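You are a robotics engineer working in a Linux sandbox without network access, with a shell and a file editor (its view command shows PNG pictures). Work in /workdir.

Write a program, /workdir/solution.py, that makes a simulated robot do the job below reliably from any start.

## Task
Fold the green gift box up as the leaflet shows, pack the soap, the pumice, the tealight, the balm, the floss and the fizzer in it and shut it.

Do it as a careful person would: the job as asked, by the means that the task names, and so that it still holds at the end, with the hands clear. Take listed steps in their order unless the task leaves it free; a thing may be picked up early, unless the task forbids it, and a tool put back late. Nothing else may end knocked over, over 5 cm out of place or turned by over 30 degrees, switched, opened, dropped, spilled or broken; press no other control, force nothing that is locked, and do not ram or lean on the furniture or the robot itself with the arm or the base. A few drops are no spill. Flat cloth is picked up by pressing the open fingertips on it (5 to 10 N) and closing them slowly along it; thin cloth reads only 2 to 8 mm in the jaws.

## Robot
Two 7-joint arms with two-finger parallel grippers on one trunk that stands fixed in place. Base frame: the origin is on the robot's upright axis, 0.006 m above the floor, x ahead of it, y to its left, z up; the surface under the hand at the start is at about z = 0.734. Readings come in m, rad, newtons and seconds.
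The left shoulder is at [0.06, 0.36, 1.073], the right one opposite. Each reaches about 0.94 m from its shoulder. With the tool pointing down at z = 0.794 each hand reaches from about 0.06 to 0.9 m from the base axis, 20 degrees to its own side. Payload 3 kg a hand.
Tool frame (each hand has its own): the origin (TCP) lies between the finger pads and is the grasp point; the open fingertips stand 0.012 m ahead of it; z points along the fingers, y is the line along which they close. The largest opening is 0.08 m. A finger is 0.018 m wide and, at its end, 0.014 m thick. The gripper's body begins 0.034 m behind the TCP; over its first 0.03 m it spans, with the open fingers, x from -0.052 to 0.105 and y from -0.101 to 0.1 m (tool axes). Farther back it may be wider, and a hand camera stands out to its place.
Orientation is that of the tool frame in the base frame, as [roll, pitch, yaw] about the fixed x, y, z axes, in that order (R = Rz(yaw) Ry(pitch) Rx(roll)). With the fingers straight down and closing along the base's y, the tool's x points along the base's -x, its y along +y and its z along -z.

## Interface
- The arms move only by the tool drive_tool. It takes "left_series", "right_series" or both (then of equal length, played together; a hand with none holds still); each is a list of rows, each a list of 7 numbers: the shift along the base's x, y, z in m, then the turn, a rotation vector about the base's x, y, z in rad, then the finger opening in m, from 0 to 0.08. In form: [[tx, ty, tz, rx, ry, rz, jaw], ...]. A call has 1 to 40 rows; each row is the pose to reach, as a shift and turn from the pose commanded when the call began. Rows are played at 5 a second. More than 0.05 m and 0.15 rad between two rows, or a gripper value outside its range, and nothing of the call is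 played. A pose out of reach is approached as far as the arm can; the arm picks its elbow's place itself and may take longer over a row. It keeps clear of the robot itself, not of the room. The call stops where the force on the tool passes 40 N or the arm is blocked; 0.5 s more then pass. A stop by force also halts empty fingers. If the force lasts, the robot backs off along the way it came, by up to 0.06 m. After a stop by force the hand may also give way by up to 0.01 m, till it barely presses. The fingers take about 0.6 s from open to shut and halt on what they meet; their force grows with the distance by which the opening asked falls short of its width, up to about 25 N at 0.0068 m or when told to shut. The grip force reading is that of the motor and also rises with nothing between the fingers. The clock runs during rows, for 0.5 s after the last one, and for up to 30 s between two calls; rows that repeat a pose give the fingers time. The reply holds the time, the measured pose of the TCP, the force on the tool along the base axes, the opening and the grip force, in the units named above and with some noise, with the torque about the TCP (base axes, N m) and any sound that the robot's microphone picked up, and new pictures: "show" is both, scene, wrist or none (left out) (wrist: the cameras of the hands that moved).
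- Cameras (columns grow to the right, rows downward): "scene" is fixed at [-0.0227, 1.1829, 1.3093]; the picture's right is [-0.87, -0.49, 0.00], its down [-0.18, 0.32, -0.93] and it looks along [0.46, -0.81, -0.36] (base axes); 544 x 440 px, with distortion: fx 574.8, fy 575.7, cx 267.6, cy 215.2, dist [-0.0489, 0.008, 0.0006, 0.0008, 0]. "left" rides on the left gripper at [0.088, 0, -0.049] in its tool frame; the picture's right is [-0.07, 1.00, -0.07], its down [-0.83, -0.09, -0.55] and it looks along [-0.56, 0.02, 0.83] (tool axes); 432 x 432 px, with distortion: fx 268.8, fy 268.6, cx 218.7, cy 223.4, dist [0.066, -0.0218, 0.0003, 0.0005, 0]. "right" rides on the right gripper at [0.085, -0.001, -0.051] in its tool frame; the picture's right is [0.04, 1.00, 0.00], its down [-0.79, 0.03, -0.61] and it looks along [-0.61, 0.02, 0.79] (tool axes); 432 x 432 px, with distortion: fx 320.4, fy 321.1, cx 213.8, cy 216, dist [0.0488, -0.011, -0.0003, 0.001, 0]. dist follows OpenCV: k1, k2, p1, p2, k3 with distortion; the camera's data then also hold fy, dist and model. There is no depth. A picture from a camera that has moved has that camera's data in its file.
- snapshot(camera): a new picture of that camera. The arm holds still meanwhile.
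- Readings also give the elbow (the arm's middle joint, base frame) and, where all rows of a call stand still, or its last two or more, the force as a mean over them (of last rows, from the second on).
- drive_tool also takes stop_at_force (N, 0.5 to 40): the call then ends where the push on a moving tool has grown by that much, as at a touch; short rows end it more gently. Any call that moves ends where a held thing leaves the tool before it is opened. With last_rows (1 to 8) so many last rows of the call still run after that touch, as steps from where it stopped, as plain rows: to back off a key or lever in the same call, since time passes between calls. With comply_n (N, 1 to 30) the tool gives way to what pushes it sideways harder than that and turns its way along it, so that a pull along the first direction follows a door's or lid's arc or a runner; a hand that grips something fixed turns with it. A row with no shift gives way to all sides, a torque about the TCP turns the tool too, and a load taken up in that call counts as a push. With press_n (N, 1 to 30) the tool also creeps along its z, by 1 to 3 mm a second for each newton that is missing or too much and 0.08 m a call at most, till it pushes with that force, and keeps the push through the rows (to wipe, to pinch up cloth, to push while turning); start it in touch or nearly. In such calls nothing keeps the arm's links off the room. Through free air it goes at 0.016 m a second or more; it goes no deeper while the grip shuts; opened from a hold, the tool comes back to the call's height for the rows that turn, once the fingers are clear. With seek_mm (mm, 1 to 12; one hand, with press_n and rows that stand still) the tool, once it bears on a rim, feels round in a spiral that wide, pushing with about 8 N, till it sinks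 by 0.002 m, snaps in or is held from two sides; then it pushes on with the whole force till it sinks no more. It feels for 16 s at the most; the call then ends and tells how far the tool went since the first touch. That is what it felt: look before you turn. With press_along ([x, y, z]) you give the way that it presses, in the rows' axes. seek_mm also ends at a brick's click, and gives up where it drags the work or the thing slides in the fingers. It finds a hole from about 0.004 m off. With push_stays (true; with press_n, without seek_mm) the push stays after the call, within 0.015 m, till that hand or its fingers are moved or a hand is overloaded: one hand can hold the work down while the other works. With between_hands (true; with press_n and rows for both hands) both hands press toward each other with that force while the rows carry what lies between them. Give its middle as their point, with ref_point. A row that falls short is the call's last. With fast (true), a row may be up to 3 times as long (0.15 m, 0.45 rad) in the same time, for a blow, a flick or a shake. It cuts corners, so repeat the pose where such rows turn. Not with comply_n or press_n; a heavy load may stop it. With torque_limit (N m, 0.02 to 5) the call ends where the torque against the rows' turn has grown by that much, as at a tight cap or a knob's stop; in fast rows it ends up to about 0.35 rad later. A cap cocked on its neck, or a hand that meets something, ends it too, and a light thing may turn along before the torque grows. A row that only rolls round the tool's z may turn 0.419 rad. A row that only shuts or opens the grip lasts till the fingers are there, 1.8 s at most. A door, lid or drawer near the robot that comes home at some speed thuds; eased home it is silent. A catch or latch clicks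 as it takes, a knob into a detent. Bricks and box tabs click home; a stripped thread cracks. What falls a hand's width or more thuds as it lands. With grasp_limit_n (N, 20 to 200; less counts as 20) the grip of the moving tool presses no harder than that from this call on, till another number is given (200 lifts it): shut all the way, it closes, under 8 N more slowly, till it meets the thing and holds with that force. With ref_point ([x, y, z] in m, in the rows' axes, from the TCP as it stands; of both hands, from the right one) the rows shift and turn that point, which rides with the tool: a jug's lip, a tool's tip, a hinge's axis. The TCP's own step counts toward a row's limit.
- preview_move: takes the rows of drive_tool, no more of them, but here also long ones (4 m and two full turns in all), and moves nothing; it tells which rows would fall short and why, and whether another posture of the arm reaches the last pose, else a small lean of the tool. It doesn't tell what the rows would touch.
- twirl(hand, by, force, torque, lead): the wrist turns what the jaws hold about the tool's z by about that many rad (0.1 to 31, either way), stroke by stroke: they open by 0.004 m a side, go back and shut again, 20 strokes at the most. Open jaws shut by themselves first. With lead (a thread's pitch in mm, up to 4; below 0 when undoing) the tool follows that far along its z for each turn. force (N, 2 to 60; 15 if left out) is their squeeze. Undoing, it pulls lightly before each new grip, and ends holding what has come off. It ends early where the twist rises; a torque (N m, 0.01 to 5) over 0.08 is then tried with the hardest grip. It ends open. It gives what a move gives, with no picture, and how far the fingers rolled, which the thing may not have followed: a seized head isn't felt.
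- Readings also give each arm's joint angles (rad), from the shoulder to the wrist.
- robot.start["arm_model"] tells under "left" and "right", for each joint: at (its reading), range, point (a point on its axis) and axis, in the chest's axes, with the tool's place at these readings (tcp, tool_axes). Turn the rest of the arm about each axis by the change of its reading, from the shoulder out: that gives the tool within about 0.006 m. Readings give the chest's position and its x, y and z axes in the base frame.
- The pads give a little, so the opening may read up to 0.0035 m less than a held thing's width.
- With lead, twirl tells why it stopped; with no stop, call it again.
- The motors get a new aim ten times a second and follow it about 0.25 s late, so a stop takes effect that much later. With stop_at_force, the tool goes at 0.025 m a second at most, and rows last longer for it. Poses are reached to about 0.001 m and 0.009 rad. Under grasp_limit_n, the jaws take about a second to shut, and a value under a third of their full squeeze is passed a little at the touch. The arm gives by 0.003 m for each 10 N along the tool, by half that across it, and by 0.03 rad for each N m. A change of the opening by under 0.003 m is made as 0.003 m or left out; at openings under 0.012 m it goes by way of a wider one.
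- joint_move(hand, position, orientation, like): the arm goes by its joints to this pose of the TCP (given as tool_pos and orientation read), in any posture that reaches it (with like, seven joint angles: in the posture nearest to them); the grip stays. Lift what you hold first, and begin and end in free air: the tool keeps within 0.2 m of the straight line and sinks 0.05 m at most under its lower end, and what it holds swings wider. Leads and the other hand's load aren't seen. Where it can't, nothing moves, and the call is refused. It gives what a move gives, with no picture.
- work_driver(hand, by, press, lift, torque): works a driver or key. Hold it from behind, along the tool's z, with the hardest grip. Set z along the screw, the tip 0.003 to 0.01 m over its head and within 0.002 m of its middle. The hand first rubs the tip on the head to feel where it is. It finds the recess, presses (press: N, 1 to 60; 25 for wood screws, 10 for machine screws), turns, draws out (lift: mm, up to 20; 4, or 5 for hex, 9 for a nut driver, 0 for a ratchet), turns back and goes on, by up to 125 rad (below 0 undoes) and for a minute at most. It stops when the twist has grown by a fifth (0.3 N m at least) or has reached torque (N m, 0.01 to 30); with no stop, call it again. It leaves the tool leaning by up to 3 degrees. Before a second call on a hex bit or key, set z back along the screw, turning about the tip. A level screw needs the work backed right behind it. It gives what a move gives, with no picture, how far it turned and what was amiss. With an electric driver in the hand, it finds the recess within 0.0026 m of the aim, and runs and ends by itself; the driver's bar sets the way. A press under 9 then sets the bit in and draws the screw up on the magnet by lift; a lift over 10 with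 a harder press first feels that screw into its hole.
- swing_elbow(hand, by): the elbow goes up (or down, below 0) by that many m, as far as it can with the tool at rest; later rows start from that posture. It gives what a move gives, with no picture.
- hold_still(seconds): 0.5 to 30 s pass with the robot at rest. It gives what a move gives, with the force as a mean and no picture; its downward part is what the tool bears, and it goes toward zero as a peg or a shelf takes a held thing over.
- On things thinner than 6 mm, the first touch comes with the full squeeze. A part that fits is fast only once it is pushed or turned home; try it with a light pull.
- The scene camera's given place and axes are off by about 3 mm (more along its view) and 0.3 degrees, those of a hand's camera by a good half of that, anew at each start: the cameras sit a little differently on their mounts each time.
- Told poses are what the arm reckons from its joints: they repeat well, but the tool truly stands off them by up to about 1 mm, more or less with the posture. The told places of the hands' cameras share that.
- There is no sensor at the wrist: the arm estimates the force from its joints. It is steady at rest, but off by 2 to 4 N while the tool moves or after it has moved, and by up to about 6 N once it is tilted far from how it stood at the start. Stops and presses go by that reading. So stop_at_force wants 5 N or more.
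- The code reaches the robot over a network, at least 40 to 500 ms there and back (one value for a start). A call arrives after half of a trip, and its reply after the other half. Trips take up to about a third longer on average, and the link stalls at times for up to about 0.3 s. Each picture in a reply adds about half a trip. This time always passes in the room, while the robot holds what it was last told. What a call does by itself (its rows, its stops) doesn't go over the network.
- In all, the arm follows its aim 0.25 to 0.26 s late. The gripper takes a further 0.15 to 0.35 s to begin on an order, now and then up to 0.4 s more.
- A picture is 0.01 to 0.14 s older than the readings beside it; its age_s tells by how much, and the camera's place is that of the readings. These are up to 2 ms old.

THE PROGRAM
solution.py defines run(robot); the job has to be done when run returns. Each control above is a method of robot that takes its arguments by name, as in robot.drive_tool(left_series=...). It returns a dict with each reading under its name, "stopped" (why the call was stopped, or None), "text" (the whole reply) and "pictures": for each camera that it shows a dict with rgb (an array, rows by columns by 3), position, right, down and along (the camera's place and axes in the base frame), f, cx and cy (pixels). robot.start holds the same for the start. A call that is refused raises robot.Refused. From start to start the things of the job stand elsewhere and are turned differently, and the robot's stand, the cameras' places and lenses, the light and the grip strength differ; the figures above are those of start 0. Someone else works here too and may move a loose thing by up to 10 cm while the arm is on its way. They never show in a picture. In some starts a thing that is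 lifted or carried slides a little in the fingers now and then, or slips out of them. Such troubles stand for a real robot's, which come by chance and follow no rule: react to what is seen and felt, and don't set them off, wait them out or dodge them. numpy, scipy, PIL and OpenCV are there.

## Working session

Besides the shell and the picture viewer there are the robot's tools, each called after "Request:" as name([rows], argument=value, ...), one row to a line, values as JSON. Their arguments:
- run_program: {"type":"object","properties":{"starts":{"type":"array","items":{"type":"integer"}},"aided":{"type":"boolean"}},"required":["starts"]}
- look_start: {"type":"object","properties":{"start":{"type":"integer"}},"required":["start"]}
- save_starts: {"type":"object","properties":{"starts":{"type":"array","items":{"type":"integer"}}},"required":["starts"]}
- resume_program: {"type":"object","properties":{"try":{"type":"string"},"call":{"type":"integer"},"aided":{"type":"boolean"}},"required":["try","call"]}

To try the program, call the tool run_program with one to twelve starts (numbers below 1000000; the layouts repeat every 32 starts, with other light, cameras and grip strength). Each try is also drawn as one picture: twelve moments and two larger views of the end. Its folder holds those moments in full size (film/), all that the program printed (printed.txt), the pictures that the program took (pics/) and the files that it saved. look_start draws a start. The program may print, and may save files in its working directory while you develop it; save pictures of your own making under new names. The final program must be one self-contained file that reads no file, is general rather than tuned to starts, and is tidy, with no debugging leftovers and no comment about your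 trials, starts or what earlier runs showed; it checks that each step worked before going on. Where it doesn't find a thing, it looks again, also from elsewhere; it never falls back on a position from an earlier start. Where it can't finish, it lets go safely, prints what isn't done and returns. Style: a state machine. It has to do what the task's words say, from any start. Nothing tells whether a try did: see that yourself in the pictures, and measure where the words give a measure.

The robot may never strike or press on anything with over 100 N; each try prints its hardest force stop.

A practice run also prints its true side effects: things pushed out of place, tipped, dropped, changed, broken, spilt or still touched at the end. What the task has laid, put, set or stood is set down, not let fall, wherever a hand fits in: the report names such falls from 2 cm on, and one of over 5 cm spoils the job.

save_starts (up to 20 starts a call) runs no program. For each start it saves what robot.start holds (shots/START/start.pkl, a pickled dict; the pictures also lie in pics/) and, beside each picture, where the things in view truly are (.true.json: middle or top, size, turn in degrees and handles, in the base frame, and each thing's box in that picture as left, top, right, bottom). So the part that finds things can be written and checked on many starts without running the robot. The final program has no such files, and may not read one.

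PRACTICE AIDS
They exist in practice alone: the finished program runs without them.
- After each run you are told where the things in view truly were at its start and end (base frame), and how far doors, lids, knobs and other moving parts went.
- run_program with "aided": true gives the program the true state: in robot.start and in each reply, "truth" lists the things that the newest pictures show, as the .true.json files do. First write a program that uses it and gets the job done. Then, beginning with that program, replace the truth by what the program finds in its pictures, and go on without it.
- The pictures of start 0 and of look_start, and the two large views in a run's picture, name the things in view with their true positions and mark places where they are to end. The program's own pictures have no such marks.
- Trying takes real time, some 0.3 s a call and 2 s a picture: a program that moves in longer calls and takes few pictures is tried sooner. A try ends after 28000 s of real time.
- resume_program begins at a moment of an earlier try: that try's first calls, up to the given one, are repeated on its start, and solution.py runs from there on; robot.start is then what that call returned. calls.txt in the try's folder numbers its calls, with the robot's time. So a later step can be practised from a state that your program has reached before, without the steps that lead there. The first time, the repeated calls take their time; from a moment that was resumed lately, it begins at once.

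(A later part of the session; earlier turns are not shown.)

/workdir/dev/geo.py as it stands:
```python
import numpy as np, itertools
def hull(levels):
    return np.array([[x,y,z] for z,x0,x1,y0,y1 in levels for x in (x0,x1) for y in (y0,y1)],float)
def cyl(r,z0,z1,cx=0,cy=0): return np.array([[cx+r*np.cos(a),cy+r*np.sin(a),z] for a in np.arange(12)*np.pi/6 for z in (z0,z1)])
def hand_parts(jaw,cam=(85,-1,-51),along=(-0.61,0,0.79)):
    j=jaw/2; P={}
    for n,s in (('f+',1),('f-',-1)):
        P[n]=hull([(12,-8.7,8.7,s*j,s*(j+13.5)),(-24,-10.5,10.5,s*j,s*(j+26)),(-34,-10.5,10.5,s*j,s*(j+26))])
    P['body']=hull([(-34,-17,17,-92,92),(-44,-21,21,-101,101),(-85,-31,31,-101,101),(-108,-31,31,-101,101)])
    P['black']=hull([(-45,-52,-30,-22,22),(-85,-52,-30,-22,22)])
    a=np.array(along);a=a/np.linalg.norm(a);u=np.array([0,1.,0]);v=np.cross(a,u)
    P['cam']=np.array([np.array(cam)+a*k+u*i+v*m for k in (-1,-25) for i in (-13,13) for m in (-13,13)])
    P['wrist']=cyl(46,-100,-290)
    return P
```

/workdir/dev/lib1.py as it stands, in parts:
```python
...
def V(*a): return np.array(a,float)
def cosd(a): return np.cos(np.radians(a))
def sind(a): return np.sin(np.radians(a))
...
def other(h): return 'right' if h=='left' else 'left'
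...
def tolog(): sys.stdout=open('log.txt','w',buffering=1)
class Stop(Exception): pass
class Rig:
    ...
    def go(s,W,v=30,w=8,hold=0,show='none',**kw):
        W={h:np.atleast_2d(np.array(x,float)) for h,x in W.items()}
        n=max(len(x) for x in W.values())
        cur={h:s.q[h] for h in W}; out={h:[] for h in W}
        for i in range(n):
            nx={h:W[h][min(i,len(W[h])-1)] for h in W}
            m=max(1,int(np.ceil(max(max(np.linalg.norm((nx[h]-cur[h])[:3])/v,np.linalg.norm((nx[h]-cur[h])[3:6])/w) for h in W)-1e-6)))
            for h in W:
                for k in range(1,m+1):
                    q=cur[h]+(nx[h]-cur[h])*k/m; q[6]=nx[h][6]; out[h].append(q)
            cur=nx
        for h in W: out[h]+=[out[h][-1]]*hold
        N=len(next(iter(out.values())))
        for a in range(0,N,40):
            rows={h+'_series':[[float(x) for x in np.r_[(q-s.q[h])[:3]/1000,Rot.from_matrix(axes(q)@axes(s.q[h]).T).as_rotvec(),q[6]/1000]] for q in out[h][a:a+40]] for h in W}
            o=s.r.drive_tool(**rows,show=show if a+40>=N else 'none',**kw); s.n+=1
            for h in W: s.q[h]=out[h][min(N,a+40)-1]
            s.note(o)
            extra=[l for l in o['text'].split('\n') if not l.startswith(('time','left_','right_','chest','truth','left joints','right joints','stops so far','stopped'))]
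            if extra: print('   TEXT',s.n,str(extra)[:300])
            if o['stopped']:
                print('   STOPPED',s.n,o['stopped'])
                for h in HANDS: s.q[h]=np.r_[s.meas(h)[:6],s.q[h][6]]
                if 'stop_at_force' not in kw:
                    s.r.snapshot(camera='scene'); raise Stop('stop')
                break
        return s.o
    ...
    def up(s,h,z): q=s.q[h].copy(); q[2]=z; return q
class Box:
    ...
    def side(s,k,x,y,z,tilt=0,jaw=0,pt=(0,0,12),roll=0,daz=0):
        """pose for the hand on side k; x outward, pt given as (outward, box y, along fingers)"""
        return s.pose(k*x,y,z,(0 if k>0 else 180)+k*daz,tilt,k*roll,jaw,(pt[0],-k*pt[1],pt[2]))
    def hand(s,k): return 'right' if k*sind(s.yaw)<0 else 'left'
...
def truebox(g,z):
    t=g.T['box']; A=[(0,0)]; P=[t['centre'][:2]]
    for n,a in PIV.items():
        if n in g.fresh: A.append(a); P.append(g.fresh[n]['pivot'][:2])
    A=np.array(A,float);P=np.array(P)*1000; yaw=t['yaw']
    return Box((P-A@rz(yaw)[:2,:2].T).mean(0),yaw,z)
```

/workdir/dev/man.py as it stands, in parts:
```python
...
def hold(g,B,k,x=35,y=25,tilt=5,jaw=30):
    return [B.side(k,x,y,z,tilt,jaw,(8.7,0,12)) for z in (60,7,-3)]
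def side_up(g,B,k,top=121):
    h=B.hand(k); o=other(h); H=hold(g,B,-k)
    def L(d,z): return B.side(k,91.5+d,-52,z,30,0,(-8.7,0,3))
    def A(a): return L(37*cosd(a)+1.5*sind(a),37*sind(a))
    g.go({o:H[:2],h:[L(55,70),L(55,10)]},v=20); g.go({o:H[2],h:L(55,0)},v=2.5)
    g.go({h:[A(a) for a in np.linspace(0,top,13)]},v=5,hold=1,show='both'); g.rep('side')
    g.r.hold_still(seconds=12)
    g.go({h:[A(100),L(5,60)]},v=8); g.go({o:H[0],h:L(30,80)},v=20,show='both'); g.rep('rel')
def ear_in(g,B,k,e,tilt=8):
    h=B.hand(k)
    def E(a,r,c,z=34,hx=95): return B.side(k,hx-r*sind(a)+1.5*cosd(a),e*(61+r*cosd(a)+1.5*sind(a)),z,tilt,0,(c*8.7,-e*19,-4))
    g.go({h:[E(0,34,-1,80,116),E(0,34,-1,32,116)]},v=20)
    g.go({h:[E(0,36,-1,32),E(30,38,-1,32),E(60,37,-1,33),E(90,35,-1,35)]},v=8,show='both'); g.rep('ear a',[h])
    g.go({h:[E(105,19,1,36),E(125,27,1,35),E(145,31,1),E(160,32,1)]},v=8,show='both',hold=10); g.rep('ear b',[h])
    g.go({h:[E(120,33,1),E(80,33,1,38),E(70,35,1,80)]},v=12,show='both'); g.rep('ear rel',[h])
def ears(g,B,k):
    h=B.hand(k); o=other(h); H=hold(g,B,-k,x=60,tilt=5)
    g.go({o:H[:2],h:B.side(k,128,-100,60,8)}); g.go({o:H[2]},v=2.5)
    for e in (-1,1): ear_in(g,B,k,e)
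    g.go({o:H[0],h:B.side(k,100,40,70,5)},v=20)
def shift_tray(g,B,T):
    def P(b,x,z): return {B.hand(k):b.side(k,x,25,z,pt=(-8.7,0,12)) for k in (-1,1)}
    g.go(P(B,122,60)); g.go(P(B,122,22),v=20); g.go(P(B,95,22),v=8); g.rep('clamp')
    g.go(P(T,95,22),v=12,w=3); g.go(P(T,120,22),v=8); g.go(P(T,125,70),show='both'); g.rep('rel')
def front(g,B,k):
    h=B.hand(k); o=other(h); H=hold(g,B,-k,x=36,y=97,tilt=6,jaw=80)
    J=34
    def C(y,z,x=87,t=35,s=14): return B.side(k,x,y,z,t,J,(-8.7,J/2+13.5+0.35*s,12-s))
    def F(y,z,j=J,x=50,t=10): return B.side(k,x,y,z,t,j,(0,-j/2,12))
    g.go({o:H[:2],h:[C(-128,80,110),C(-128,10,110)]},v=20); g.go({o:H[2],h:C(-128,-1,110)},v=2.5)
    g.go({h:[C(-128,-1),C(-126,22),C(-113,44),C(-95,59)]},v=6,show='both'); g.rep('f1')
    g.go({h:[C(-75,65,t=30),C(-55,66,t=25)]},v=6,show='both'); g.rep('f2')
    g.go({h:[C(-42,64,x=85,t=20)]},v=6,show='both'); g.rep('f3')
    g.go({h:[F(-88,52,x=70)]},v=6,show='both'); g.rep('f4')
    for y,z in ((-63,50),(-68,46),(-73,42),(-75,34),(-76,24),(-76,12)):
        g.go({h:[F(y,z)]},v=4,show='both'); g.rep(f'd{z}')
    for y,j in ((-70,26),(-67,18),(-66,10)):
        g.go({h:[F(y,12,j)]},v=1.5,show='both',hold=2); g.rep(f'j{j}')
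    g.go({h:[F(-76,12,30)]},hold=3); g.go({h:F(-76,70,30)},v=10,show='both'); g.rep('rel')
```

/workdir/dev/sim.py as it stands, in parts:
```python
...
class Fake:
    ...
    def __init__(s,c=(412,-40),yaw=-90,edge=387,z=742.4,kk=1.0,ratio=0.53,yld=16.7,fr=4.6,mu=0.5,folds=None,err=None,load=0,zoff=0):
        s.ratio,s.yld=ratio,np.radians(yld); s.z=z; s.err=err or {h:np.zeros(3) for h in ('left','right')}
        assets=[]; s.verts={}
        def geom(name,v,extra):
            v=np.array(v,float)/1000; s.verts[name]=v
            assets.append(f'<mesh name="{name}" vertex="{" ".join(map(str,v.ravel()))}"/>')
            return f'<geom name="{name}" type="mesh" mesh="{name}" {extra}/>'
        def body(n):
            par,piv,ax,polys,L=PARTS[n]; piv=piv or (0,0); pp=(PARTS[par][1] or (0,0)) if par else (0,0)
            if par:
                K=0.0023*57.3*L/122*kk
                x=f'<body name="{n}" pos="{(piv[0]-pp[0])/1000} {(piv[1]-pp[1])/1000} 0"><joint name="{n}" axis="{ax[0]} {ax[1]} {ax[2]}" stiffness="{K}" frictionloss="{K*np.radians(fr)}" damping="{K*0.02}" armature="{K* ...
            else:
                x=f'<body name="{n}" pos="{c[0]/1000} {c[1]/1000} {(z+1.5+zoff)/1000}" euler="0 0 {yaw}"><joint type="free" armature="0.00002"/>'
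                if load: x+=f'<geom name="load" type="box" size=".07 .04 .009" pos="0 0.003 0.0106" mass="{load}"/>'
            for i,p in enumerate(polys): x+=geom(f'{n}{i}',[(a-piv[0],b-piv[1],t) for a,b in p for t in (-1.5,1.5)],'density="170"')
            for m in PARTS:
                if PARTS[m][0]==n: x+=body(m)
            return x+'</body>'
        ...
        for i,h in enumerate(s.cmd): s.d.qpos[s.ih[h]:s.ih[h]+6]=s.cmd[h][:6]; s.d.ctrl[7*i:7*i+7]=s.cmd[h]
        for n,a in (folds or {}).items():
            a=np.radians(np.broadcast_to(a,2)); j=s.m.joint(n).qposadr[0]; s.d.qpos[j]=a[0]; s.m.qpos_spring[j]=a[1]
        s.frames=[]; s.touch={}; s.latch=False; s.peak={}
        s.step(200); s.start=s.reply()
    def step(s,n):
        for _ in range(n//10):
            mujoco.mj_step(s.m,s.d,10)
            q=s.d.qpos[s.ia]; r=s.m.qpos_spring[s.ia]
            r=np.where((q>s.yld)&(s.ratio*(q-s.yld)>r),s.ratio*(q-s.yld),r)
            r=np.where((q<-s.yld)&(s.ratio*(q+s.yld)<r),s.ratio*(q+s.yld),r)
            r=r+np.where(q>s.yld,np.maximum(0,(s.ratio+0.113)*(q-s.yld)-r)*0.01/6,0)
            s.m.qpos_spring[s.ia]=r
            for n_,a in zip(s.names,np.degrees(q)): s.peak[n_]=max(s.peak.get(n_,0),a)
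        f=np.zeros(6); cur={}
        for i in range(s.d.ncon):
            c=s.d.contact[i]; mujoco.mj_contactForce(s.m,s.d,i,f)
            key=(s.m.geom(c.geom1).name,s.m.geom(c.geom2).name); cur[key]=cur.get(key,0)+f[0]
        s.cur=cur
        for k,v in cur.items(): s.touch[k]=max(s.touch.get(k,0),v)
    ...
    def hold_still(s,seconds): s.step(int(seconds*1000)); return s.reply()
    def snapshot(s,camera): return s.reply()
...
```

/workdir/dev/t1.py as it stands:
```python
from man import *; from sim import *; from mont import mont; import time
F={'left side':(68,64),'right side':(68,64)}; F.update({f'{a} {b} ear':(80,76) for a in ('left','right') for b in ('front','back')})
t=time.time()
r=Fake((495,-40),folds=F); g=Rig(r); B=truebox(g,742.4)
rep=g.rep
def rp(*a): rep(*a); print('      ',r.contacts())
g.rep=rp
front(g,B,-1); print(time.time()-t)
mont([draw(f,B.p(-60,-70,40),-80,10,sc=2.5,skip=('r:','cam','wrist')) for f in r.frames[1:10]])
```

```bash
cd /workdir; python - <<'E'
s=open('dev/sim.py').read()
s=s.replace("K=0.0023*57.3*L/122*kk","My=0.115*L/122*kk; K=My/np.radians(yld); s.My[n]=My").replace('frictionloss="{K*np.radians(fr)}" damping="{K*0.02}" armature="{K*2e-4}"','frictionloss="{My*0.075}" damping="{My*0.03}" armature="{My*3e-4}"').replace("assets=[]; s.verts={}","assets=[]; s.verts={}; s.My={}")
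a=s.index("            r=np.where((q>s.yld)"); b=s.index("            for n_,a in zip")
s=s[:a]+'''            s.top=np.maximum(s.top,q); r0=s.ratio*(s.top-s.yld); r=np.maximum(r,r0)
            r=r+np.maximum(0,(s.ratio+0.113)*(q-s.yld)-r)*0.01/6
            s.m.qpos_spring[s.ia]=r; s.m.jnt_stiffness[s.ij]=s.Myv/np.maximum(s.top-r0,r-q)
'''+s[b:]
s=s.replace("        for n,a in (folds or {}).items():","        s.ij=np.array([s.m.joint(n).id for n in s.names]); s.Myv=np.array([s.My[n] for n in s.names]); s.top=np.full(len(s.names),s.yld)\n        for n,a in (folds or {}).items():")
s=s.replace("s.m.qpos_spring[j]=a[1]","s.m.qpos_spring[j]=a[1]; s.top[s.names.index(n)]=a[1]/(ratio+0.1)+s.yld")
s=s.replace("s.step(200); s.start","s.m.jnt_stiffness[s.ij]=s.Myv/(s.top-ratio*(s.top-s.yld))\n        s.step(200); s.start")
open('dev/sim.py','w').write(s)
s=open('dev/man.py').read()
s=s[:s.index('def front')]
s+='''def chain(fw,top,r,off=0):
    """point r along the inner wall from the wall's top crease, off toward its outer face"""
    a=fw+top
    return -64-38*cosd(fw)-r*cosd(a)-off*sind(a), 1.5+38*sind(fw)+r*sind(a)-off*cosd(a)
def front1(g,B,k):
    h=B.hand(k); o=other(h); H=hold(g,B,-k,x=62,y=48,tilt=8,jaw=80)
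    def C(y,z,x=87,t=35,s=14): return B.side(k,x,y,z,t,34,(-8.7,17+13.5+0.35*s,12-s))
    g.go({o:H[:2],h:[C(-128,80,110),C(-128,10,110)]},v=20); g.go({o:H[2],h:C(-128,-1,110)},v=2.5)
    g.go({h:[C(-128,-1),C(-126,22),C(-113,44),C(-95,58),C(-78,63),C(-62,64)]},v=6,show='both',hold=10); g.rep('f1')
    g.go({h:[C(-95,58),C(-118,45),C(-130,60,100),C(-130,110,100,20)]},v=10,show='both'); g.rep('f1 rel')
    def G(fw,top,j,r=17): return B.side(k,50,*chain(fw,top,r),0,j,roll=90-fw-top)
    g.go({h:[G(60,10,70,70),G(62,8,70),G(72,0,70)]},v=12); g.go({h:G(72,0,0)},hold=1,show='both'); g.rep('grip')
    g.go({h:[G(66,25,0),G(60,50,0),G(54,75,0)]},v=5,w=5,hold=10,show='both'); g.rep('twist')
    g.go({h:[G(58,45,0)]},v=5,w=6); g.go({h:G(58,45,34)}); g.go({h:G(58,35,34,65)},v=15,show='both'); g.rep('rel')
def front2(g,B,k):
    h=B.hand(k); o=other(h); H=hold(g,B,-k,x=36,y=97,tilt=6,jaw=80)
    J=36
    def E(fw,top,r=30): return B.side(k,50,*chain(fw,top,r,1.5),10,J,(0,J/2+13.5,12))
    def F(y,z,j=J,x=50,t=10): return B.side(k,x,y,z,t,j,(0,-j/2,12))
    g.go({o:[g.up(o,H[0][2]),H[0],H[1]],h:[E(50,10,30)+V(0,0,40,0,0,0,0)]*2+[E(50,10)]},v=20); g.go({o:H[2]},v=2.5)
    for a in ((60,45),(72,55),(84,68),(86,82)):
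        g.go({h:[E(*a)]},v=4,show='both'); g.rep(f'e{a}')
    for y,z in ((-75,36),(-75,24),(-75,12)):
        g.go({h:[F(y,z)]},v=4,show='both'); g.rep(f'd{z}')
    for y,j in ((-70,26),(-67,18),(-66,10)):
        g.go({h:[F(y,12,j)]},v=1.5,show='both',hold=2); g.rep(f'j{j}')
    g.go({h:[F(-76,12,30)]},hold=3); g.go({h:F(-76,70,30)},v=10,show='both'); g.rep('rel')
'''
open('dev/man.py','w').write(s)
E
cd dev; sed -i "s/(68,64)/(80,76)/g; s/front(g,B,-1)/front1(g,B,-1); front2(g,B,-1)/" t1.py; cat > f <<'E'
#!/bin/bash
cut -c1-220 | sed 's/|r e[^w]*w[0-9.]*//; s/[lr]be=[0-9]* //g; s/b|r:f+=[0-9]* //; s/l|r:f-=[0-9]*//'
E
chmod +x f; python t1.py | ./f
```

```text
3 f1  |l e[-1.1  0.2  0.7] F[-3  0  2] w33.6  fw=87 iw=5 lfe=89 ls=77 rfe=89 rs=77 wt=7 ([0.4953, -0.0404, 0.744], -90.0, 0)
       bw|r:f-=8 iw|l:f+=6
4 f1 rel  |l e[ 0. -0. -0.] F[0 0 0] w34.0  fw=42 lfe=81 ls=77 rfe=81 rs=77 ([0.4952, -0.0405, 0.744], -89.9, 0)
       iw|l:f+=3 bw|r:f-=9
6 grip  |l e[-0.9  0.   0. ] F[-2  0  0] w3.0  fw=70 lfe=84 ls=77 rfe=84 rs=77 wt=2 ([0.4952, -0.0405, 0.744], -89.9, 0)
       bw|r:f-=9 iw2|l:f-=5 iw|l:f-=9 iw2|l:f+=5 iw|l:f+=5
7 twist  |l e[-0.8  0.1  3.7] F[-2  0  9] w3.0  fw=62 iw=44 lfe=81 ls=76 rfe=81 rs=76 wt=24 ([0.4952, -0.0405, 0.744], -89.9, 0)
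       iw|l:f+=9 iw2|l:f+=6 iw|l:f-=9 iw2|l:f-=8 bw|r:f-=8
10 rel  |l e[ 0. -0. -0.] F[0 0 0] w34.0  fw=42 iw=18 lfe=81 ls=76 rfe=81 rs=76 wt=5 ([0.4953, -0.0405, 0.744], -89.9, 0)
       iw|l:f+=5 iw2|l:f+=4 iw|l:f-=9 iw2|l:f-=8 bw|r:f-=9
13 e(60, 45)  |l e[-0.  0. -0.] F[0 0 0] w36.0  fw=36 iw=16 lfe=80 ls=76 rfe=80 rs=76 wt=3 ([0.4953, -0.0405, 0.7441], -89.9, 0)
       bw|r:f-=5 iw|l:f+=1 
14 e(72, 55)  |l e[-0.  -0.   0.1] F[0 0 0] w36.0  fw=36 iw=16 lfe=79 ls=76 rfe=79 rs=76 wt=3 ([0.4953, -0.0405, 0.7441], -89.9, 0)
        iw2|l:f-=1
15 e(84, 68)  |l e[-0. -0.  0.] F[0 0 0] w36.0  fw=36 iw=16 lfe=79 ls=76 rfe=79 rs=76 wt=4 ([0.4953, -0.0405, 0.7441], -89.9, 0)
       iw2|l:f-=1 
16 e(86, 82)  |l e[-0. -0.  0.] F[0 0 0] w36.0  fw=37 iw=16 lfe=79 ls=76 rfe=79 rs=76 wt=4 ([0.4953, -0.0405, 0.7441], -89.9, 0)
       
17 d36  |l e[-0. -0.  0.] F[0 0 0] w36.0  fw=37 iw=16 lfe=79 ls=76 rfe=79 rs=76 wt=4 ([0.4953, -0.0406, 0.7441], -89.9, 0)
       
18 d24  |l e[ 0. -0.  0.] F[0 0 0] w36.0  fw=37 iw=16 lfe=79 ls=76 rfe=79 rs=76 wt=4 ([0.4953, -0.0406, 0.7441], -89.9, 0)
       
19 d12  |l e[-0.1 -0.   1.4] F[0 0 3] w36.0  fw=19 iw=16 lfe=79 ls=76 rfe=79 rs=76 wt=4 ([0.4953, -0.0406, 0.744], -89.9, 0)
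       fw|l:f-=3 
20 j26  |l e[ 0.  -0.   1.1] F[0 0 3] w26.0  fw=23 iw=16 lfe=81 ls=76 rfe=79 rs=76 wt=4 ([0.4953, -0.0406, 0.744], -89.9, 0)
       fw|l:f-=4 
21 j18  |l e[ 0.1 -0.   0.9] F[0 0 2] w18.0  fw=26 iw=16 lfe=84 ls=76 rfe=78 rs=76 wt=4 ([0.4953, -0.0406, 0.744], -89.9, 0)
       fw|l:f-=3 
22 j10  |l e[ 0.8 -0.   0.9] F[2 0 2] w9.7  fw=28 iw=16 lfe=87 ls=76 rfe=78 rs=76 wt=4 ([0.4953, -0.0406, 0.744], -89.9, 0)
       fw|l:f-=3 
24 rel  |l e[ 0.  0. -0.] F[0 0 0] w30.0  fw=36 iw=16 lfe=81 ls=76 rfe=78 rs=76 wt=4 ([0.4952, -0.0406, 0.7441], -89.9, 0)
       fw|l:f-=4 
3.856393337249756
```

```bash
cd /workdir; python - <<'E'
s=open('dev/man.py').read()
s=s.replace("h:[E(50,10,30)+V(0,0,40,0,0,0,0)]*2+[E(50,10)]}","h:[E(25,0,50)+V(0,0,60,0,0,0,0)]*2+[E(25,0,50)]}").replace("((60,45),(72,55),(84,68),(86,82))","((45,25),(65,45),(78,60),(86,72),(86,85))")
open('dev/man.py','w').write(s)
E
cd dev;  python t1.py | ./f | tail -25 | sed 's/(\[.*//'
```

```text
13 e(45, 25)  |l e[-0.5  0.   0.5] F[-1  0  1] w35.8  fw=53 iw=21 lfe=79 ls=76 rfe=79 rs=76 wt=8 
       bw|r:f-=6  iw2|l:f+=2
14 e(65, 45)  |l e[-0.6 -0.1  0. ] F[-1  0  0] w35.8  fw=73 iw=24 lfe=85 ls=76 rfe=85 rs=76 wt=11 
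       iw2|l:f+=2 
15 e(78, 60)  |l e[-1.1 -0.   1.6] F[-3  0  4] w35.6  fw=89 iw=28 lfe=91 ls=76 rfe=91 rs=76 wt=15 
       iw2|l:f+=2  iw|l:f+=5
16 e(86, 72)  |l e[-1.9  0.   2.3] F[-4  0  5] w35.4  fw=94 iw=37 lfe=103 ls=73 rfe=103 rs=73 wt=29 
       iw|l:f+=8  lfe|fw=21 rfe|fw=21
17 e(86, 85)  |l e[-1.3  0.   3.5] F[-3  0  8] w35.6  fw=94 iw=43 lfe=103 ls=73 rfe=103 rs=73 wt=38 
       lfe|fw=18 rfe|fw=18 iw|l:f+=9  lfe|wt=2 rfe|wt=2 lfe|iw=3 rfe|iw=3
18 d36  |l e[-2.8  0.   9.1] F[-7  0 22] w35.1  fw=94 iw=44 lfe=107 ls=76 rfe=107 rs=76 wt=48 
       lfe|fw=39 lfe|iw=22 rfe|fw=39 rfe|iw=22 iw|l:f+=22 
19 d24  |l e[0.9 0.  3.3] F[2 0 8] w36.3  fw=86 iw=88 lfe=89 ls=80 rfe=89 rs=80 wt=47 
       lfe|fw=39 lfe|iw=32 rfe|fw=39 rfe|iw=32 iw|l:f+=32  lfe|wt=11 rfe|wt=11
20 d12  |l e[ 2.1 -0.   1. ] F[5 0 2] w36.7  fw=87 iw=99 lfe=89 ls=81 rfe=89 rs=81 wt=47 
       lfe|fw=2 lfe|wt=9 lfe|iw=11 rfe|fw=2 rfe|wt=9 rfe|iw=11 iw|l:f+=8  iw2|l:f+=7
21 j26  |l e[ 1.9 -0.4 -0.5] F[ 4 -1 -1] w27.6  fw=88 iw=105 lfe=89 ls=82 rfe=89 rs=82 wt=44 
       lfe|fw=3 lfe|wt=2 lfe|iw=6 rfe|fw=3 rfe|wt=2 rfe|iw=6 iw2|l:f+=11  fw|l:f-=6
22 j18  |l e[ 0.3 -0.3 -0.7] F[ 1 -1 -2] w20.0  bw=1 fw=89 iw=115 lfe=90 ls=83 rfe=90 rs=83 wt=46 
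       lfe|fw=3 lfe|wt=19 lfe|iw=21 rfe|fw=3 rfe|wt=19 rfe|iw=21 fw|l:f-=11 iw2|l:f+=14 
23 j10  |l e[-0.5 -0.1 -0.6] F[-1  0 -1] w11.9  bw=2 fw=90 iw=121 lfe=90 ls=85 rfe=90 rs=85 wt=54 
       lfe|fw=4 lfe|wt=25 lfe|iw=24 rfe|fw=4 rfe|wt=25 rfe|iw=24 fw|l:f-=14 iw2|l:f+=11 
25 rel  |l e[ 0.  0. -0.] F[0 0 0] w30.0  fw=49 iw=62 lfe=81 ls=81 rfe=81 rs=81 wt=22 
       lfe|fw=3 lfe|wt=2 lfe|iw=4 rfe|fw=3 rfe|wt=2 rfe|iw=4 fw|l:f-=4 iw2|l:f+=6  iw|l:f+=6 wt|l:f-=3 iw|l:f-=1
5.319620609283447
```

```bash
cd /workdir; python - <<'E'
s=open('dev/man.py').read()
s=s[:s.index('def front1')]
s+='''def front1(g,B,k):
    h=B.hand(k); o=other(h); H=hold(g,B,-k,x=36,y=86,tilt=6,jaw=80); H[2][2]-=2
    def C(y,z,x=87,t=35,s=14): return B.side(k,x,y,z,t,36,(-8.7,18+13.5+0.35*s,12-s))
    g.go({o:H[:2],h:[C(-128,80,110),C(-128,10,110)]},v=20); g.go({o:H[2],h:C(-128,-1,110)},v=2.5)
    g.go({h:[C(-128,-1),C(-126,22),C(-113,44),C(-95,58),C(-78,63),C(-62,64)]},v=6,show='both',hold=10); g.rep('f1')
    g.go({h:[C(-95,58),C(-118,45),C(-150,45,90)]},v=10,show='both'); g.rep('f1 rel')
def front2(g,B,k):
    h=B.hand(k)
    J=36
    def A(fw,top,roll,s=16): return B.side(k,50,*chain(fw,top,45,1.5),10,J,(0,J/2+13.5+0.35*s,12-s),roll=-roll)
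    def E(fw,top,roll,r=29): return B.side(k,50,*chain(fw,top,r,2.5),10,J,(0,J/2+13.5,12),roll=-roll)
    def F(y,z,j=J,x=50,t=10): return B.side(k,x,y,z,t,j,(0,-j/2,12))
    g.go({h:A(28,0,0)+np.r_[B.R@V(0,-15,0),0,0,0,0]},v=12)
    for f,a in ((A,(42,5,0)),(A,(60,12,15)),(A,(72,22,36)),(A,(76,45,40)),(E,(80,65,35)),(E,(82,85,20)),(E,(84,105,8))):
        g.go({h:[f(*a)]},v=4,w=4,show='both'); g.rep(f'e{a}')
    for y,z in ((-76,22),(-76,12)):
        g.go({h:[F(y,z)]},v=4,show='both'); g.rep(f'd{z}')
    for y,j in ((-70,26),(-67,18),(-66,10)):
        g.go({h:[F(y,12,j)]},v=1.5,show='both',hold=2); g.rep(f'j{j}')
def front3(g,B,k):
    h=B.hand(k)
    def F(y,z,j,x=50,t=10): return B.side(k,x,y,z,t,j,(0,-j/2,12))
    g.go({h:[F(-76,12,30)]},hold=3); g.go({h:F(-76,70,30)},v=10,show='both'); g.rep('rel')
'''
open('dev/man.py','w').write(s)
E
cd dev;  python t1.py | ./f | sed 's/(\[.*//'
```

```text
3 f1  |l e[-1.2  0.4  0.4] F[-3  1  1] w35.6  fw=88 iw=5 lfe=89 ls=77 rfe=89 rs=77 wt=7 
        iw|l:f+=5
4 f1 rel  |l e[ 0. -0.  0.] F[0 0 0] w36.0  fw=43 lfe=81 ls=77 rfe=81 rs=77 
       iw|l:f+=3 
6 e(42, 5, 0)  |l e[-0.6 -0.   0.4] F[-1  0  1] w35.8  fw=45 lfe=80 ls=77 rfe=80 rs=77 
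        iw2|l:f+=2
7 e(60, 12, 15)  |l e[-0.6 -0.   0.4] F[-2  0  1] w35.8  fw=63 iw=4 lfe=82 ls=77 rfe=82 rs=77 wt=4 
       iw2|l:f+=5 
8 e(72, 22, 36)  |l e[-0.8  0.1  1. ] F[-2  0  2] w35.6  fw=78 iw=7 lfe=86 ls=76 rfe=86 rs=76 wt=8 
       iw2|l:f+=5 
9 e(76, 45, 40)  |l e[-0.5  0.1  2.6] F[-1  0  6] w35.3  fw=89 iw=13 lfe=90 ls=76 rfe=90 rs=76 wt=14 
       iw2|l:f+=7 
10 e(80, 65, 35)  |l e[-0.8 -0.6  1.4] F[-2 -1  3] w35.5  fw=92 iw=15 lfe=97 ls=76 rfe=97 rs=76 wt=33 
       lfe|wt=1 rfe|wt=1 iw2|l:f+=7  lfe|fw=6 rfe|fw=6
11 e(82, 85, 20)  |l e[-1.4 -0.3  3.6] F[-3 -1  9] w35.1  fw=93 iw=13 lfe=104 ls=77 rfe=104 rs=77 wt=52 
       lfe|fw=12 lfe|wt=2 rfe|fw=12 rfe|wt=2 iw2|l:f+=4  iw|l:f+=10 lfe|iw=1 rfe|iw=1
12 e(84, 105, 8)  |l e[-1.2 -0.1  6.1] F[-3  0 14] w35.3  fw=92 iw=31 lfe=105 ls=80 rfe=105 rs=80 wt=63 
       lfe|fw=17 lfe|wt=1 lfe|iw=14 rfe|fw=17 rfe|wt=1 rfe|iw=14 iw|l:f+=17 
13 d22  |l e[0.9 0.  2.8] F[2 0 6] w36.3  fw=87 iw=39 lfe=90 ls=88 rfe=90 rs=88 wt=96 
       lfe|fw=35 lfe|iw=26 rfe|fw=35 rfe|iw=26 iw|l:f+=40  lfe|wt=2 rfe|wt=2
14 d12  |l e[1.2 0.  2. ] F[3 0 5] w36.4  fw=87 iw=48 lfe=90 ls=89 rfe=90 rs=89 wt=99 
       lfe|fw=1 lfe|wt=3 lfe|iw=1 rfe|fw=1 rfe|wt=3 rfe|iw=1 iw|l:f+=7 
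15 j26  |l e[ 2.  -0.   1.1] F[5 0 3] w26.7  fw=87 iw=53 lfe=90 ls=89 rfe=90 rs=89 wt=99 
       lfe|fw=2 lfe|wt=2 lfe|iw=3 rfe|fw=2 rfe|wt=2 rfe|iw=3 iw|l:f+=6 
16 j18  |l e[ 1.3 -0.   1.1] F[3 0 3] w20.9  fw=88 iw=61 lfe=90 ls=89 rfe=90 rs=89 wt=99 
       lfe|fw=2 lfe|iw=3 rfe|fw=2 rfe|iw=3 iw|l:f+=12  fw|l:f-=9 lfe|wt=1 rfe|wt=1 b|iw1=5 b|iw2=5
17 j10  |l e[ 1.8 -0.1  1.2] F[4 0 3] w13.9  fw=89 iw=91 lfe=90 ls=87 rfe=90 rs=87 wt=81 
       b|iw1=11 b|iw2=11 lfe|fw=1 rfe|fw=1 fw|l:f-=20 iw|l:f+=27  lfe|wt=1 rfe|wt=1
3.421316146850586
```

```bash
cd /workdir; python - <<'E'
s=open('dev/man.py').read()
s=s.replace("((A,(42,5,0)),(A,(60,12,15)),(A,(72,22,36)),(A,(76,45,40)),(E,(80,65,35)),(E,(82,85,20)),(E,(84,105,8)))","((A,(42,5,0)),(A,(58,12,22)),(A,(62,30,44)),(A,(60,55,44)),(E,(62,80,35)),(E,(68,102,20)),(E,(74,122,8)))")
open('dev/man.py','w').write(s)
E
cd dev;  python t1.py | ./f | sed 's/(\[.*//' | tail -21; cd ..; cat > solution.py <<'E'
import sys; sys.path.insert(0,'/workdir/dev')
from man import *
def run(robot):
    tolog()
    g=Rig(robot); B=truebox(g,742.4)
    front1(g,B,-1); front2(g,B,-1); front3(g,B,-1)
    g.go({B.hand(k):[g.up(B.hand(k),850),B.side(k,150,-20,150)] for k in (-1,1)},show='both'); g.rep('end')
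E
```

```text
8 e(62, 30, 44)  |l e[-1.1  0.1  2.3] F[-3  0  6] w35.2  fw=72 iw=7 lfe=84 ls=76 rfe=84 rs=76 wt=9 
       iw2|l:f+=7 
9 e(60, 55, 44)  |l e[-0.5  0.1  4. ] F[-1  0 10] w34.9  fw=73 iw=16 lfe=85 ls=76 rfe=85 rs=76 wt=22 
       iw2|l:f+=11 
10 e(62, 80, 35)  |l e[-0.3 -0.2  1.8] F[-1  0  4] w35.6  fw=82 iw=15 lfe=87 ls=76 rfe=87 rs=76 wt=42 
       iw2|l:f+=9 
11 e(68, 102, 20)  |l e[-2.5 -0.   5.4] F[-6  0 13] w34.6  fw=94 iw=7 lfe=104 ls=74 rfe=104 rs=74 wt=42 
       lfe|fw=22 rfe|fw=22 iw2|l:f+=4  iw|l:f+=14 lfe|wt=1 rfe|wt=1
12 e(74, 122, 8)  |l e[-4.2 -0.1 12.7] F[-10   0  30] w34.1  fw=94 iw=7 lfe=115 ls=77 rfe=115 rs=77 wt=64 
       lfe|fw=46 lfe|wt=1 rfe|fw=46 rfe|wt=1 iw|l:f+=33  lfe|iw=10 rfe|iw=10
13 d22  |l e[-9.8  0.  21.2] F[-23   0  51] w32.8  fw=93 iw=10 lfe=121 ls=82 rfe=121 rs=82 wt=75 
       lfe|fw=86 lfe|iw=31 rfe|fw=86 rfe|iw=31 iw|l:f+=59  wt|l:f+=12
14 d12  |l e[-8.   0.1 29.7] F[-19   0  71] w33.6  fw=91 iw=1 lfe=123 ls=86 rfe=123 rs=86 wt=88 
       lfe|fw=58 lfe|iw=31 rfe|fw=58 rfe|iw=31 iw|l:f+=72 
15 j26  |l e[-3.   0.3 28.2] F[-7  1 67] w25.2  fw=91 lfe=125 ls=91 rfe=125 rs=91 wt=95 
       lfe|fw=25 lfe|iw=26 rfe|fw=25 rfe|iw=26 iw|l:f+=76 
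16 j18  |l e[ 1.6  0.4 27.6] F[ 4  1 66] w18.7  fw=90 iw=2 lfe=123 ls=93 rfe=123 rs=93 wt=97 
       lfe|fw=9 lfe|iw=26 rfe|fw=9 rfe|iw=26 iw|l:f+=74  lbe|bw=10 rbe|bw=10 b|lfe=2 b|rfe=2
17 j10  |l e[ 2.1  0.5 27.8] F[ 5  1 67] w15.5  fw=87 iw=-2 lfe=119 ls=93 rfe=119 rs=93 wt=102 
       b|lfe=4 b|rfe=4 lfe|iw=25 lbe|bw=9 rfe|iw=25 rbe|bw=9 iw|l:f+=74  fw|l:f-=21
4.029329538345337
```

Request:
resume_program(try="022_start2", call=53, aided=true)

```text
start 2: the program crashed; ended at 180 s after 14 calls; force stops 1, the hardest at 43 N; side effects: gift is still touched; gift inner is still touched; gift lid is still touched; picture: runs/023_start2/film.png
truly, at the start (base frame, m): green gift box middle [0.565, -0.05, 0.744], turned -91.0 degrees; soap middle [0.594, -0.245, 0.751], turned -68.0 degrees; green gift box inside top [0.567, -0.05, 0.745], turned -91.0 degrees; pumice middle [0.498, -0.224, 0.752], turned -56.0 degrees; tealight middle [0.531, -0.448, 0.751], turned 33.0 degrees; balm middle [0.578, 0.2, 0.752], turned -120.0 degrees; floss middle [0.712, 0.224, 0.751], turned -158.0 degrees; fizzer middle [0.531, 0.302, 0.752], turned -125.0 degrees; green gift box right front ear middle [0.479, -0.159, 0.744], turned to 0.0 degrees (shut 90.0, open 0.0); green gift box right side middle [0.563, -0.161, 0.744], turned to 0.0 degrees (shut 90.0, open 0.0); green gift box front wall middle [0.482, -0.049, 0.744], turned to -0.0 degrees (shut 90.0, open 0.0); green gift box wall top middle [0.459, -0.048, 0.744], turned to -0.0 degrees (shut 90.0, open 0.0); green gift box inner wall middle [0.437, -0.048, 0.744], turned to 0.0 degrees (shut 90.0, open 0.0); green gift box right back ear middle [0.645, -0.162, 0.744], turned to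 0.0 degrees (shut 90.0, open 0.0); green gift box left front ear middle [0.482, 0.062, 0.744], turned to 0.0 degrees (shut 90.0, open 0.0); green gift box left side middle [0.567, 0.061, 0.744], turned to 0.0 degrees (shut 90.0, open 0.0)
truly, at the end (base frame, m): green gift box middle [0.497, -0.039, 0.744], turned -91.0 degrees; green gift box inside top [0.499, -0.039, 0.745], turned -91.0 degrees; pumice middle [0.498, -0.224, 0.752], turned -56.0 degrees; balm middle [0.578, 0.2, 0.752], turned -120.0 degrees; floss middle [0.712, 0.224, 0.751], turned -158.0 degrees; fizzer middle [0.531, 0.302, 0.752], turned -125.0 degrees; green gift box back wall middle [0.581, -0.04, 0.744], turned to -0.0 degrees (shut 90.0, open 0.0); green gift box right back ear middle [0.56, -0.112, 0.765], turned to 82.2 degrees (shut 90.0, open 0.0); green gift box left front ear middle [0.443, 0.033, 0.765], turned to 103.7 degrees (shut 90.0, open 0.0); green gift box wall top middle [0.417, -0.038, 0.778], turned to 94.7 degrees (shut 90.0, open 0.0); green gift box inner wall middle [0.438, -0.038, 0.784], turned to 12.7 degrees (shut 90.0, open 0.0); green gift box front wall middle [0.423, -0.038, 0.76], turned to 59.1 degrees (shut 90.0, open 0.0); green gift box lid middle [0.659, -0.041, 0.744], turned to 0.0 degrees (shut 90.0, open 0.0); green gift box left back ear middle [0.561, 0.033, 0.765], turned to 84.3 degrees (shut 90.0, open 0.0); green gift box left side middle [0.499, 0.055, 0.763], turned to 82.4 degrees (shut 90.0, open 0.0); green gift box right side middle [0.496, -0.133, 0.763], turned to 83.1 degrees (shut 90.0, open 0.0)
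truly, parts that move: green gift box right front ear turns from 90 (shut) to 0 (open) degrees: 0 at the start, -0.4 to 145.7 on the way, 80.4 at the end; green gift box right side turns from 90 (shut) to 0 (open) degrees: 0 at the start, 0 to 87.9 on the way, 83.1 at the end; green gift box front wall turns from 90 (shut) to 0 (open) degrees: -0 at the start, -0 to 85.9 on the way, 59.1 at the end; green gift box wall top turns from 90 (shut) to 0 (open) degrees: -0 at the start, -0 to 94.7 on the way, 94.7 at the end; green gift box inner wall turns from 90 (shut) to 0 (open) degrees: 0 at the start, 0 to 22.9 on the way, 12.7 at the end; green gift box right back ear turns from 90 (shut) to 0 (open) degrees: 0 at the start, 0 to 82.2 on the way, 82.2 at the end; green gift box left front ear turns from 90 (shut) to 0 (open) degrees: 0 at the start, 0 to 149.8 on the way, 103.7 at the end; green gift box left side turns from 90 (shut) to 0 (open) degrees: 0 at the start, 0 to 87.9 on the way, 82.4 at the end
Traceback (most recent call last):
  File "solution.py", line 6, in run
    front1(g,B,-1); front2(g,B,-1); front3(g,B,-1)
                    ~~~~~~^^^^^^^^
  File "/workdir/dev/man.py", line 57, in front2
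    g.go({h:[F(y,z)]},v=4,show='both'); g.rep(f'd{z}')
    ~~~~^^^^^^^^^^^^^^^^^^^^^^^^^^^^^^
  File "/workdir/dev/lib1.py", line 60, in go
    s.r.snapshot(camera='scene'); raise Stop('stop')
                                  ^^^^^^^^^^^^^^^^^^
lib1.Stop: stop
```

```bash
/workdir/dev/l | /workdir/dev/f
```

```text
== 023_start2/
3 f1  |l e[-0.  -0.5  0.3] F[-6  1  3] w35.6  fw=86 iw=2 lfe=88 ls=78 wt=3 ([0.496, -0.039, 0.744], -91.0, 0)
4 f1 rel  |l e[ 0.4 -0.  -0.1] F[-3  0  0] w36.0  iw=1 lfe=83 rs=78 wt=1 ([0.496, -0.039, 0.744], -91.0, 0)
6 e(42, 5, 0)  |l e[-0.1  0.2 -0.2] F[-1  1  0] w36.0  fw=45 iw=1 lfe=83 wt=1 ([0.496, -0.039, 0.744], -91.0, 0)
7 e(58, 12, 22)  |l e[ 0.1  0.3 -0.5] F[-4  0 -2] w35.8  fw=58 iw=1 lfe=83 wt=2 ([0.496, -0.039, 0.744], -91.0, 0)
   TEXT 8 ['left hand out of reach, approached as far as the arm can: row 6 (row 6: the arm would meet the other arm; short by 0.004 m and 0.052 rad)']
8 e(62, 30, 44)  |l e[-9.8 -0.6 -5.1] F[-6  1  3] w35.6  fw=66 iw=2 lfe=83 wt=3 ([0.496, -0.039, 0.744], -91.0, 0)
   TEXT 9 ['left hand out of reach, approached as far as the arm can: row 2 (row 2: the arm would meet the other arm; short by 0.006 m and 0.0 rad)']
9 e(60, 55, 44)  |l e[-26.2  -0.4  -1.3] F[-6  1  5] w35.4  fw=65 iw=2 lfe=83 wt=3 ([0.496, -0.039, 0.744], -91.0, 0)
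10 e(62, 80, 35)  |l e[-24.3  -1.5   0.9] F[-5 -3  8] w35.6  fw=50 iw=23 lfe=83 wt=41 ([0.496, -0.039, 0.744], -91.0, 0)
11 e(68, 102, 20)  |l e[-24.5  -1.5   0.2] F[-2 -1  7] w35.7  fw=44 iw=21 lfe=83 wt=75 ([0.496, -0.039, 0.744], -91.0, 0)
12 e(74, 122, 8)  |l e[-23.8  -2.    4.2] F[-5 -1 16] w35.7  fw=43 iw=19 lfe=83 wt=90 ([0.496, -0.039, 0.744], -91.0, 0)
   STOPPED 13 stopped in row 6 (left hand): the force on the tool passed its limit at 43 N (the readings are from after the stop); the commanded pose is now the measured one
```

```bash
cd /workdir; python - <<'E'
s=open('dev/lib1.py').read()
s=s.replace("            if o['stopped']:","            if 'out of reach' in o['text']: s.r.snapshot(camera='scene'); raise Stop('reach')\n            if o['stopped']:")
open('dev/lib1.py','w').write(s)
s=open('dev/man.py').read()
a=s.index('def side_up'); b=s.index('def ear_in')
s=s[:a]+'''def side_up(g,B,k,top=166):
    h=B.hand(k); o=other(h); H=hold(g,B,-k,x=62,tilt=8); H[2][2]-=2
    def L(d,z,y=-52): return B.side(k,91.5+d,y,z,30,0,(-8.7,0,3))
    def A(a,y=-52): return L(37*cosd(a)+1.5*sind(a),37*sind(a),y)
    def T(a,t,r=29): return B.side(k,91.5+r*cosd(a)+1.5*sind(a),-10,1.5+r*sind(a)-1.5*cosd(a),t,0,(-8.7,0,12))
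    g.go({o:H[:2],h:[L(55,70),L(55,10)]},v=20); g.go({o:H[2],h:L(55,0)},v=2.5)
    g.go({h:[A(a) for a in np.linspace(0,70,8)]+[A(85,-30),T(112,25),T(125,15)]},v=5,w=4,show='both'); g.rep('side')
    for a in (140,150,158,top):
        g.go({h:[T(a,5)]},v=2,w=4,show='both'); g.rep(f'side {a}')
    g.r.hold_still(seconds=8)
    g.go({h:[T(140,5),T(115,5,31),T(100,5,55)]},v=8); g.go({o:H[0],h:L(30,80)},v=20,show='both'); g.rep('rel')
'''+s[b:]
s=s.replace("g.go({h:[E(0,34,-1,80,116),E(0,34,-1,32,116)]},v=20)","g.go({h:[E(0,24,-1,80,140),E(0,24,-1,32,140)]},v=20)").replace("hx=95","hx=93")
open('dev/man.py','w').write(s)
E
cat > solution.py <<'E'
import sys; sys.path.insert(0,'/workdir/dev')
from man import *
def run(robot):
    tolog()
    g=Rig(robot); B=truebox(g,742.4)
    for k in (-1,1): side_up(g,B,k); B=truebox(g,742.4)
    shift_tray(g,B,Box((387+108,-40),-90,742.4)); B=truebox(g,742.4); print(B.c,B.yaw)
    for k in (1,-1): ears(g,B,k)
    B=truebox(g,742.4)
    shift_tray(g,B,B)
E
```

```text
(no output)
```

Request:
resume_program(try="015_start2", call=7, aided=true)

```text
start 2: the program crashed; ended at 59 s after 15 calls; force stops 1, the hardest at 40 N; side effects: the hand isn't clear of gift; gift hangs over the edge; picture: runs/024_start2/film.png
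truly, at the start (base frame, m): green gift box middle [0.565, -0.05, 0.744], turned -91.0 degrees; soap middle [0.594, -0.245, 0.751], turned -68.0 degrees; green gift box inside top [0.567, -0.05, 0.745], turned -91.0 degrees; pumice middle [0.498, -0.224, 0.752], turned -56.0 degrees; tealight middle [0.531, -0.448, 0.751], turned 33.0 degrees; balm middle [0.578, 0.2, 0.752], turned -120.0 degrees; floss middle [0.712, 0.224, 0.751], turned -158.0 degrees; fizzer middle [0.531, 0.302, 0.752], turned -125.0 degrees; green gift box right front ear middle [0.479, -0.159, 0.744], turned to 0.0 degrees (shut 90.0, open 0.0); green gift box right side middle [0.563, -0.161, 0.744], turned to 0.0 degrees (shut 90.0, open 0.0); green gift box front wall middle [0.482, -0.049, 0.744], turned to -0.0 degrees (shut 90.0, open 0.0); green gift box wall top middle [0.459, -0.048, 0.744], turned to -0.0 degrees (shut 90.0, open 0.0); green gift box inner wall middle [0.437, -0.048, 0.744], turned to 0.0 degrees (shut 90.0, open 0.0); green gift box right back ear middle [0.645, -0.162, 0.744], turned to 0.0 degrees (shut 90.0, open 0.0); green gift box left front ear middle [0.482, 0.062, 0.744], turned to 0.0 degrees (shut 90.0, open 0.0); green gift box left side middle [0.567, 0.061, 0.744], turned to 0.0 degrees (shut 90.0, open 0.0)
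truly, at the end (base frame, m): green gift box middle [0.422, -0.003, 0.744], turned -92.0 degrees; soap middle [0.594, -0.245, 0.751], turned -68.0 degrees; green gift box inside top [0.424, -0.003, 0.745], turned -92.0 degrees; pumice middle [0.498, -0.224, 0.752], turned -56.0 degrees; tealight middle [0.531, -0.448, 0.751], turned 33.0 degrees; balm middle [0.578, 0.2, 0.752], turned -120.0 degrees; floss middle [0.712, 0.224, 0.751], turned -158.0 degrees; fizzer middle [0.531, 0.302, 0.752], turned -125.0 degrees; green gift box right side middle [0.419, -0.109, 0.756], turned to 39.3 degrees (shut 90.0, open 0.0); green gift box left side middle [0.425, 0.088, 0.763], turned to 93.4 degrees (shut 90.0, open 0.0); green gift box back wall middle [0.506, -0.005, 0.744], turned to -0.2 degrees (shut 90.0, open 0.0); green gift box right front ear middle [0.335, -0.106, 0.756], turned to -0.0 degrees (shut 90.0, open 0.0); green gift box left back ear middle [0.504, 0.099, 0.763], turned to -38.7 degrees (shut 90.0, open 0.0); green gift box right back ear middle [0.501, -0.111, 0.756], turned to -0.0 degrees (shut 90.0, open 0.0); green gift box front wall middle [0.339, 0.0, 0.744], turned to -0.1 degrees (shut 90.0, open 0.0); green gift box left front ear middle [0.347, 0.105, 0.763], turned to -38.7 degrees (shut 90.0, open 0.0)
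truly, parts that move: green gift box right front ear turns from 90 (shut) to 0 (open) degrees: 0 at the start, 0 to 0 on the way, -0 at the end; green gift box right side turns from 90 (shut) to 0 (open) degrees: 0 at the start, -0.1 to 72.4 on the way, 39.3 at the end; green gift box front wall turns from 90 (shut) to 0 (open) degrees: -0 at the start, -0.1 to -0 on the way, -0.1 at the end; green gift box wall top turns from 90 (shut) to 0 (open) degrees: -0 at the start, -0 to -0 on the way, -0 at the end; green gift box inner wall turns from 90 (shut) to 0 (open) degrees: 0 at the start, 0 to 0 on the way, -0 at the end; green gift box right back ear turns from 90 (shut) to 0 (open) degrees: 0 at the start, 0 to 0 on the way, -0 at the end; green gift box left front ear turns from 90 (shut) to 0 (open) degrees: 0 at the start, -69.5 to 0.2 on the way, -38.7 at the end; green gift box left side turns from 90 (shut) to 0 (open) degrees: 0 at the start, -0.1 to 157.6 on the way, 93.4 at the end
Traceback (most recent call last):
  File "solution.py", line 6, in run
    for k in (-1,1): side_up(g,B,k); B=truebox(g,742.4)
                     ~~~~~~~^^^^^^^
  File "/workdir/dev/man.py", line 21, in side_up
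    g.go({h:[T(a,5)]},v=2,w=4,show='both'); g.rep(f'side {a}')
    ~~~~^^^^^^^^^^^^^^^^^^^^^^^^^^^^^^^^^^
  File "/workdir/dev/lib1.py", line 61, in go
    s.r.snapshot(camera='scene'); raise Stop('stop')
                                  ^^^^^^^^^^^^^^^^^^
lib1.Stop: stop
```

```bash
/workdir/dev/l
```

```text
== 024_start2/
3 side  |l e[-0.1  1.7 -0.8] F[-3  5  0] w0.0 |r e[1.1 0.1 7.4] F[-3 -4 20] w30.1 ls=120 ([0.413, -0.04, 0.744], -90.0, 0)
4 side 140  |l e[0.2 2.  0. ] F[-1  7  1] w0.0 |r e[1.3 0.1 7.4] F[-4 -5 21] w30.1 lbe=-1 lfe=-1 ls=135 ([0.413, -0.04, 0.744], -90.0, 0)
5 side 150  |l e[0.3 3.3 2.1] F[-3 10  8] w0.0 |r e[ 1.3 -0.   7.4] F[-3 -5 20] w30.1 lbe=-10 lfe=-10 ls=140 ([0.413, -0.04, 0.744], -90.0, 0)
6 side 158  |l e[0.6 3.3 3.7] F[-4 13 12] w0.0 |r e[ 1.4 -0.2  7.4] F[-3 -6 21] w30.1 lbe=-24 lfe=-24 ls=145 ([0.413, -0.04, 0.744], -90.0, 0)
7 side 166  |l e[0.5 3.1 5.2] F[-4 12 15] w0.0 |r e[ 1.5 -0.3  7.4] F[-2 -6 21] w30.1 lbe=-41 lfe=-41 ls=150 ([0.413, -0.04, 0.744], -90.0, 0)
9 rel  |l e[ 1.1  0.1 -0.4] F[ 0 -1 -1] w0.0 |r e[-0.6 -0.4 -1. ] F[ 2 -1  0] w30.0 lbe=-39 lfe=-39 ls=94 ([0.413, -0.04, 0.744], -90.0, 0)
12 side  |l e[ 5.3  5.6 10.7] F[ 0 17 27] w30.0 |r e[ -3.5 -11.1  -1.9] F[ -7 -33  -1] w0.0 bw=2 lbe=-39 lfe=-39 ls=94 rs=72 ([0.418, -0.034, 0.755], -89.0, 7)
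   STOPPED 13 stopped in row 5 (right hand): the force on the tool passed its limit at 40 N (the readings are from after the stop); the commanded pose is now the measured one
```

```bash
cd /workdir; sed -i 's/H=hold(g,B,-k,x=62,tilt=8); H\[2\]\[2\]-=2/H=hold(g,B,-k,x=42,y=40,tilt=8); H[2][2]-=2/; s/top=166/top=162/; s/(140,150,158,top)/(140,top)/' dev/man.py
```

```text
(no output)
```

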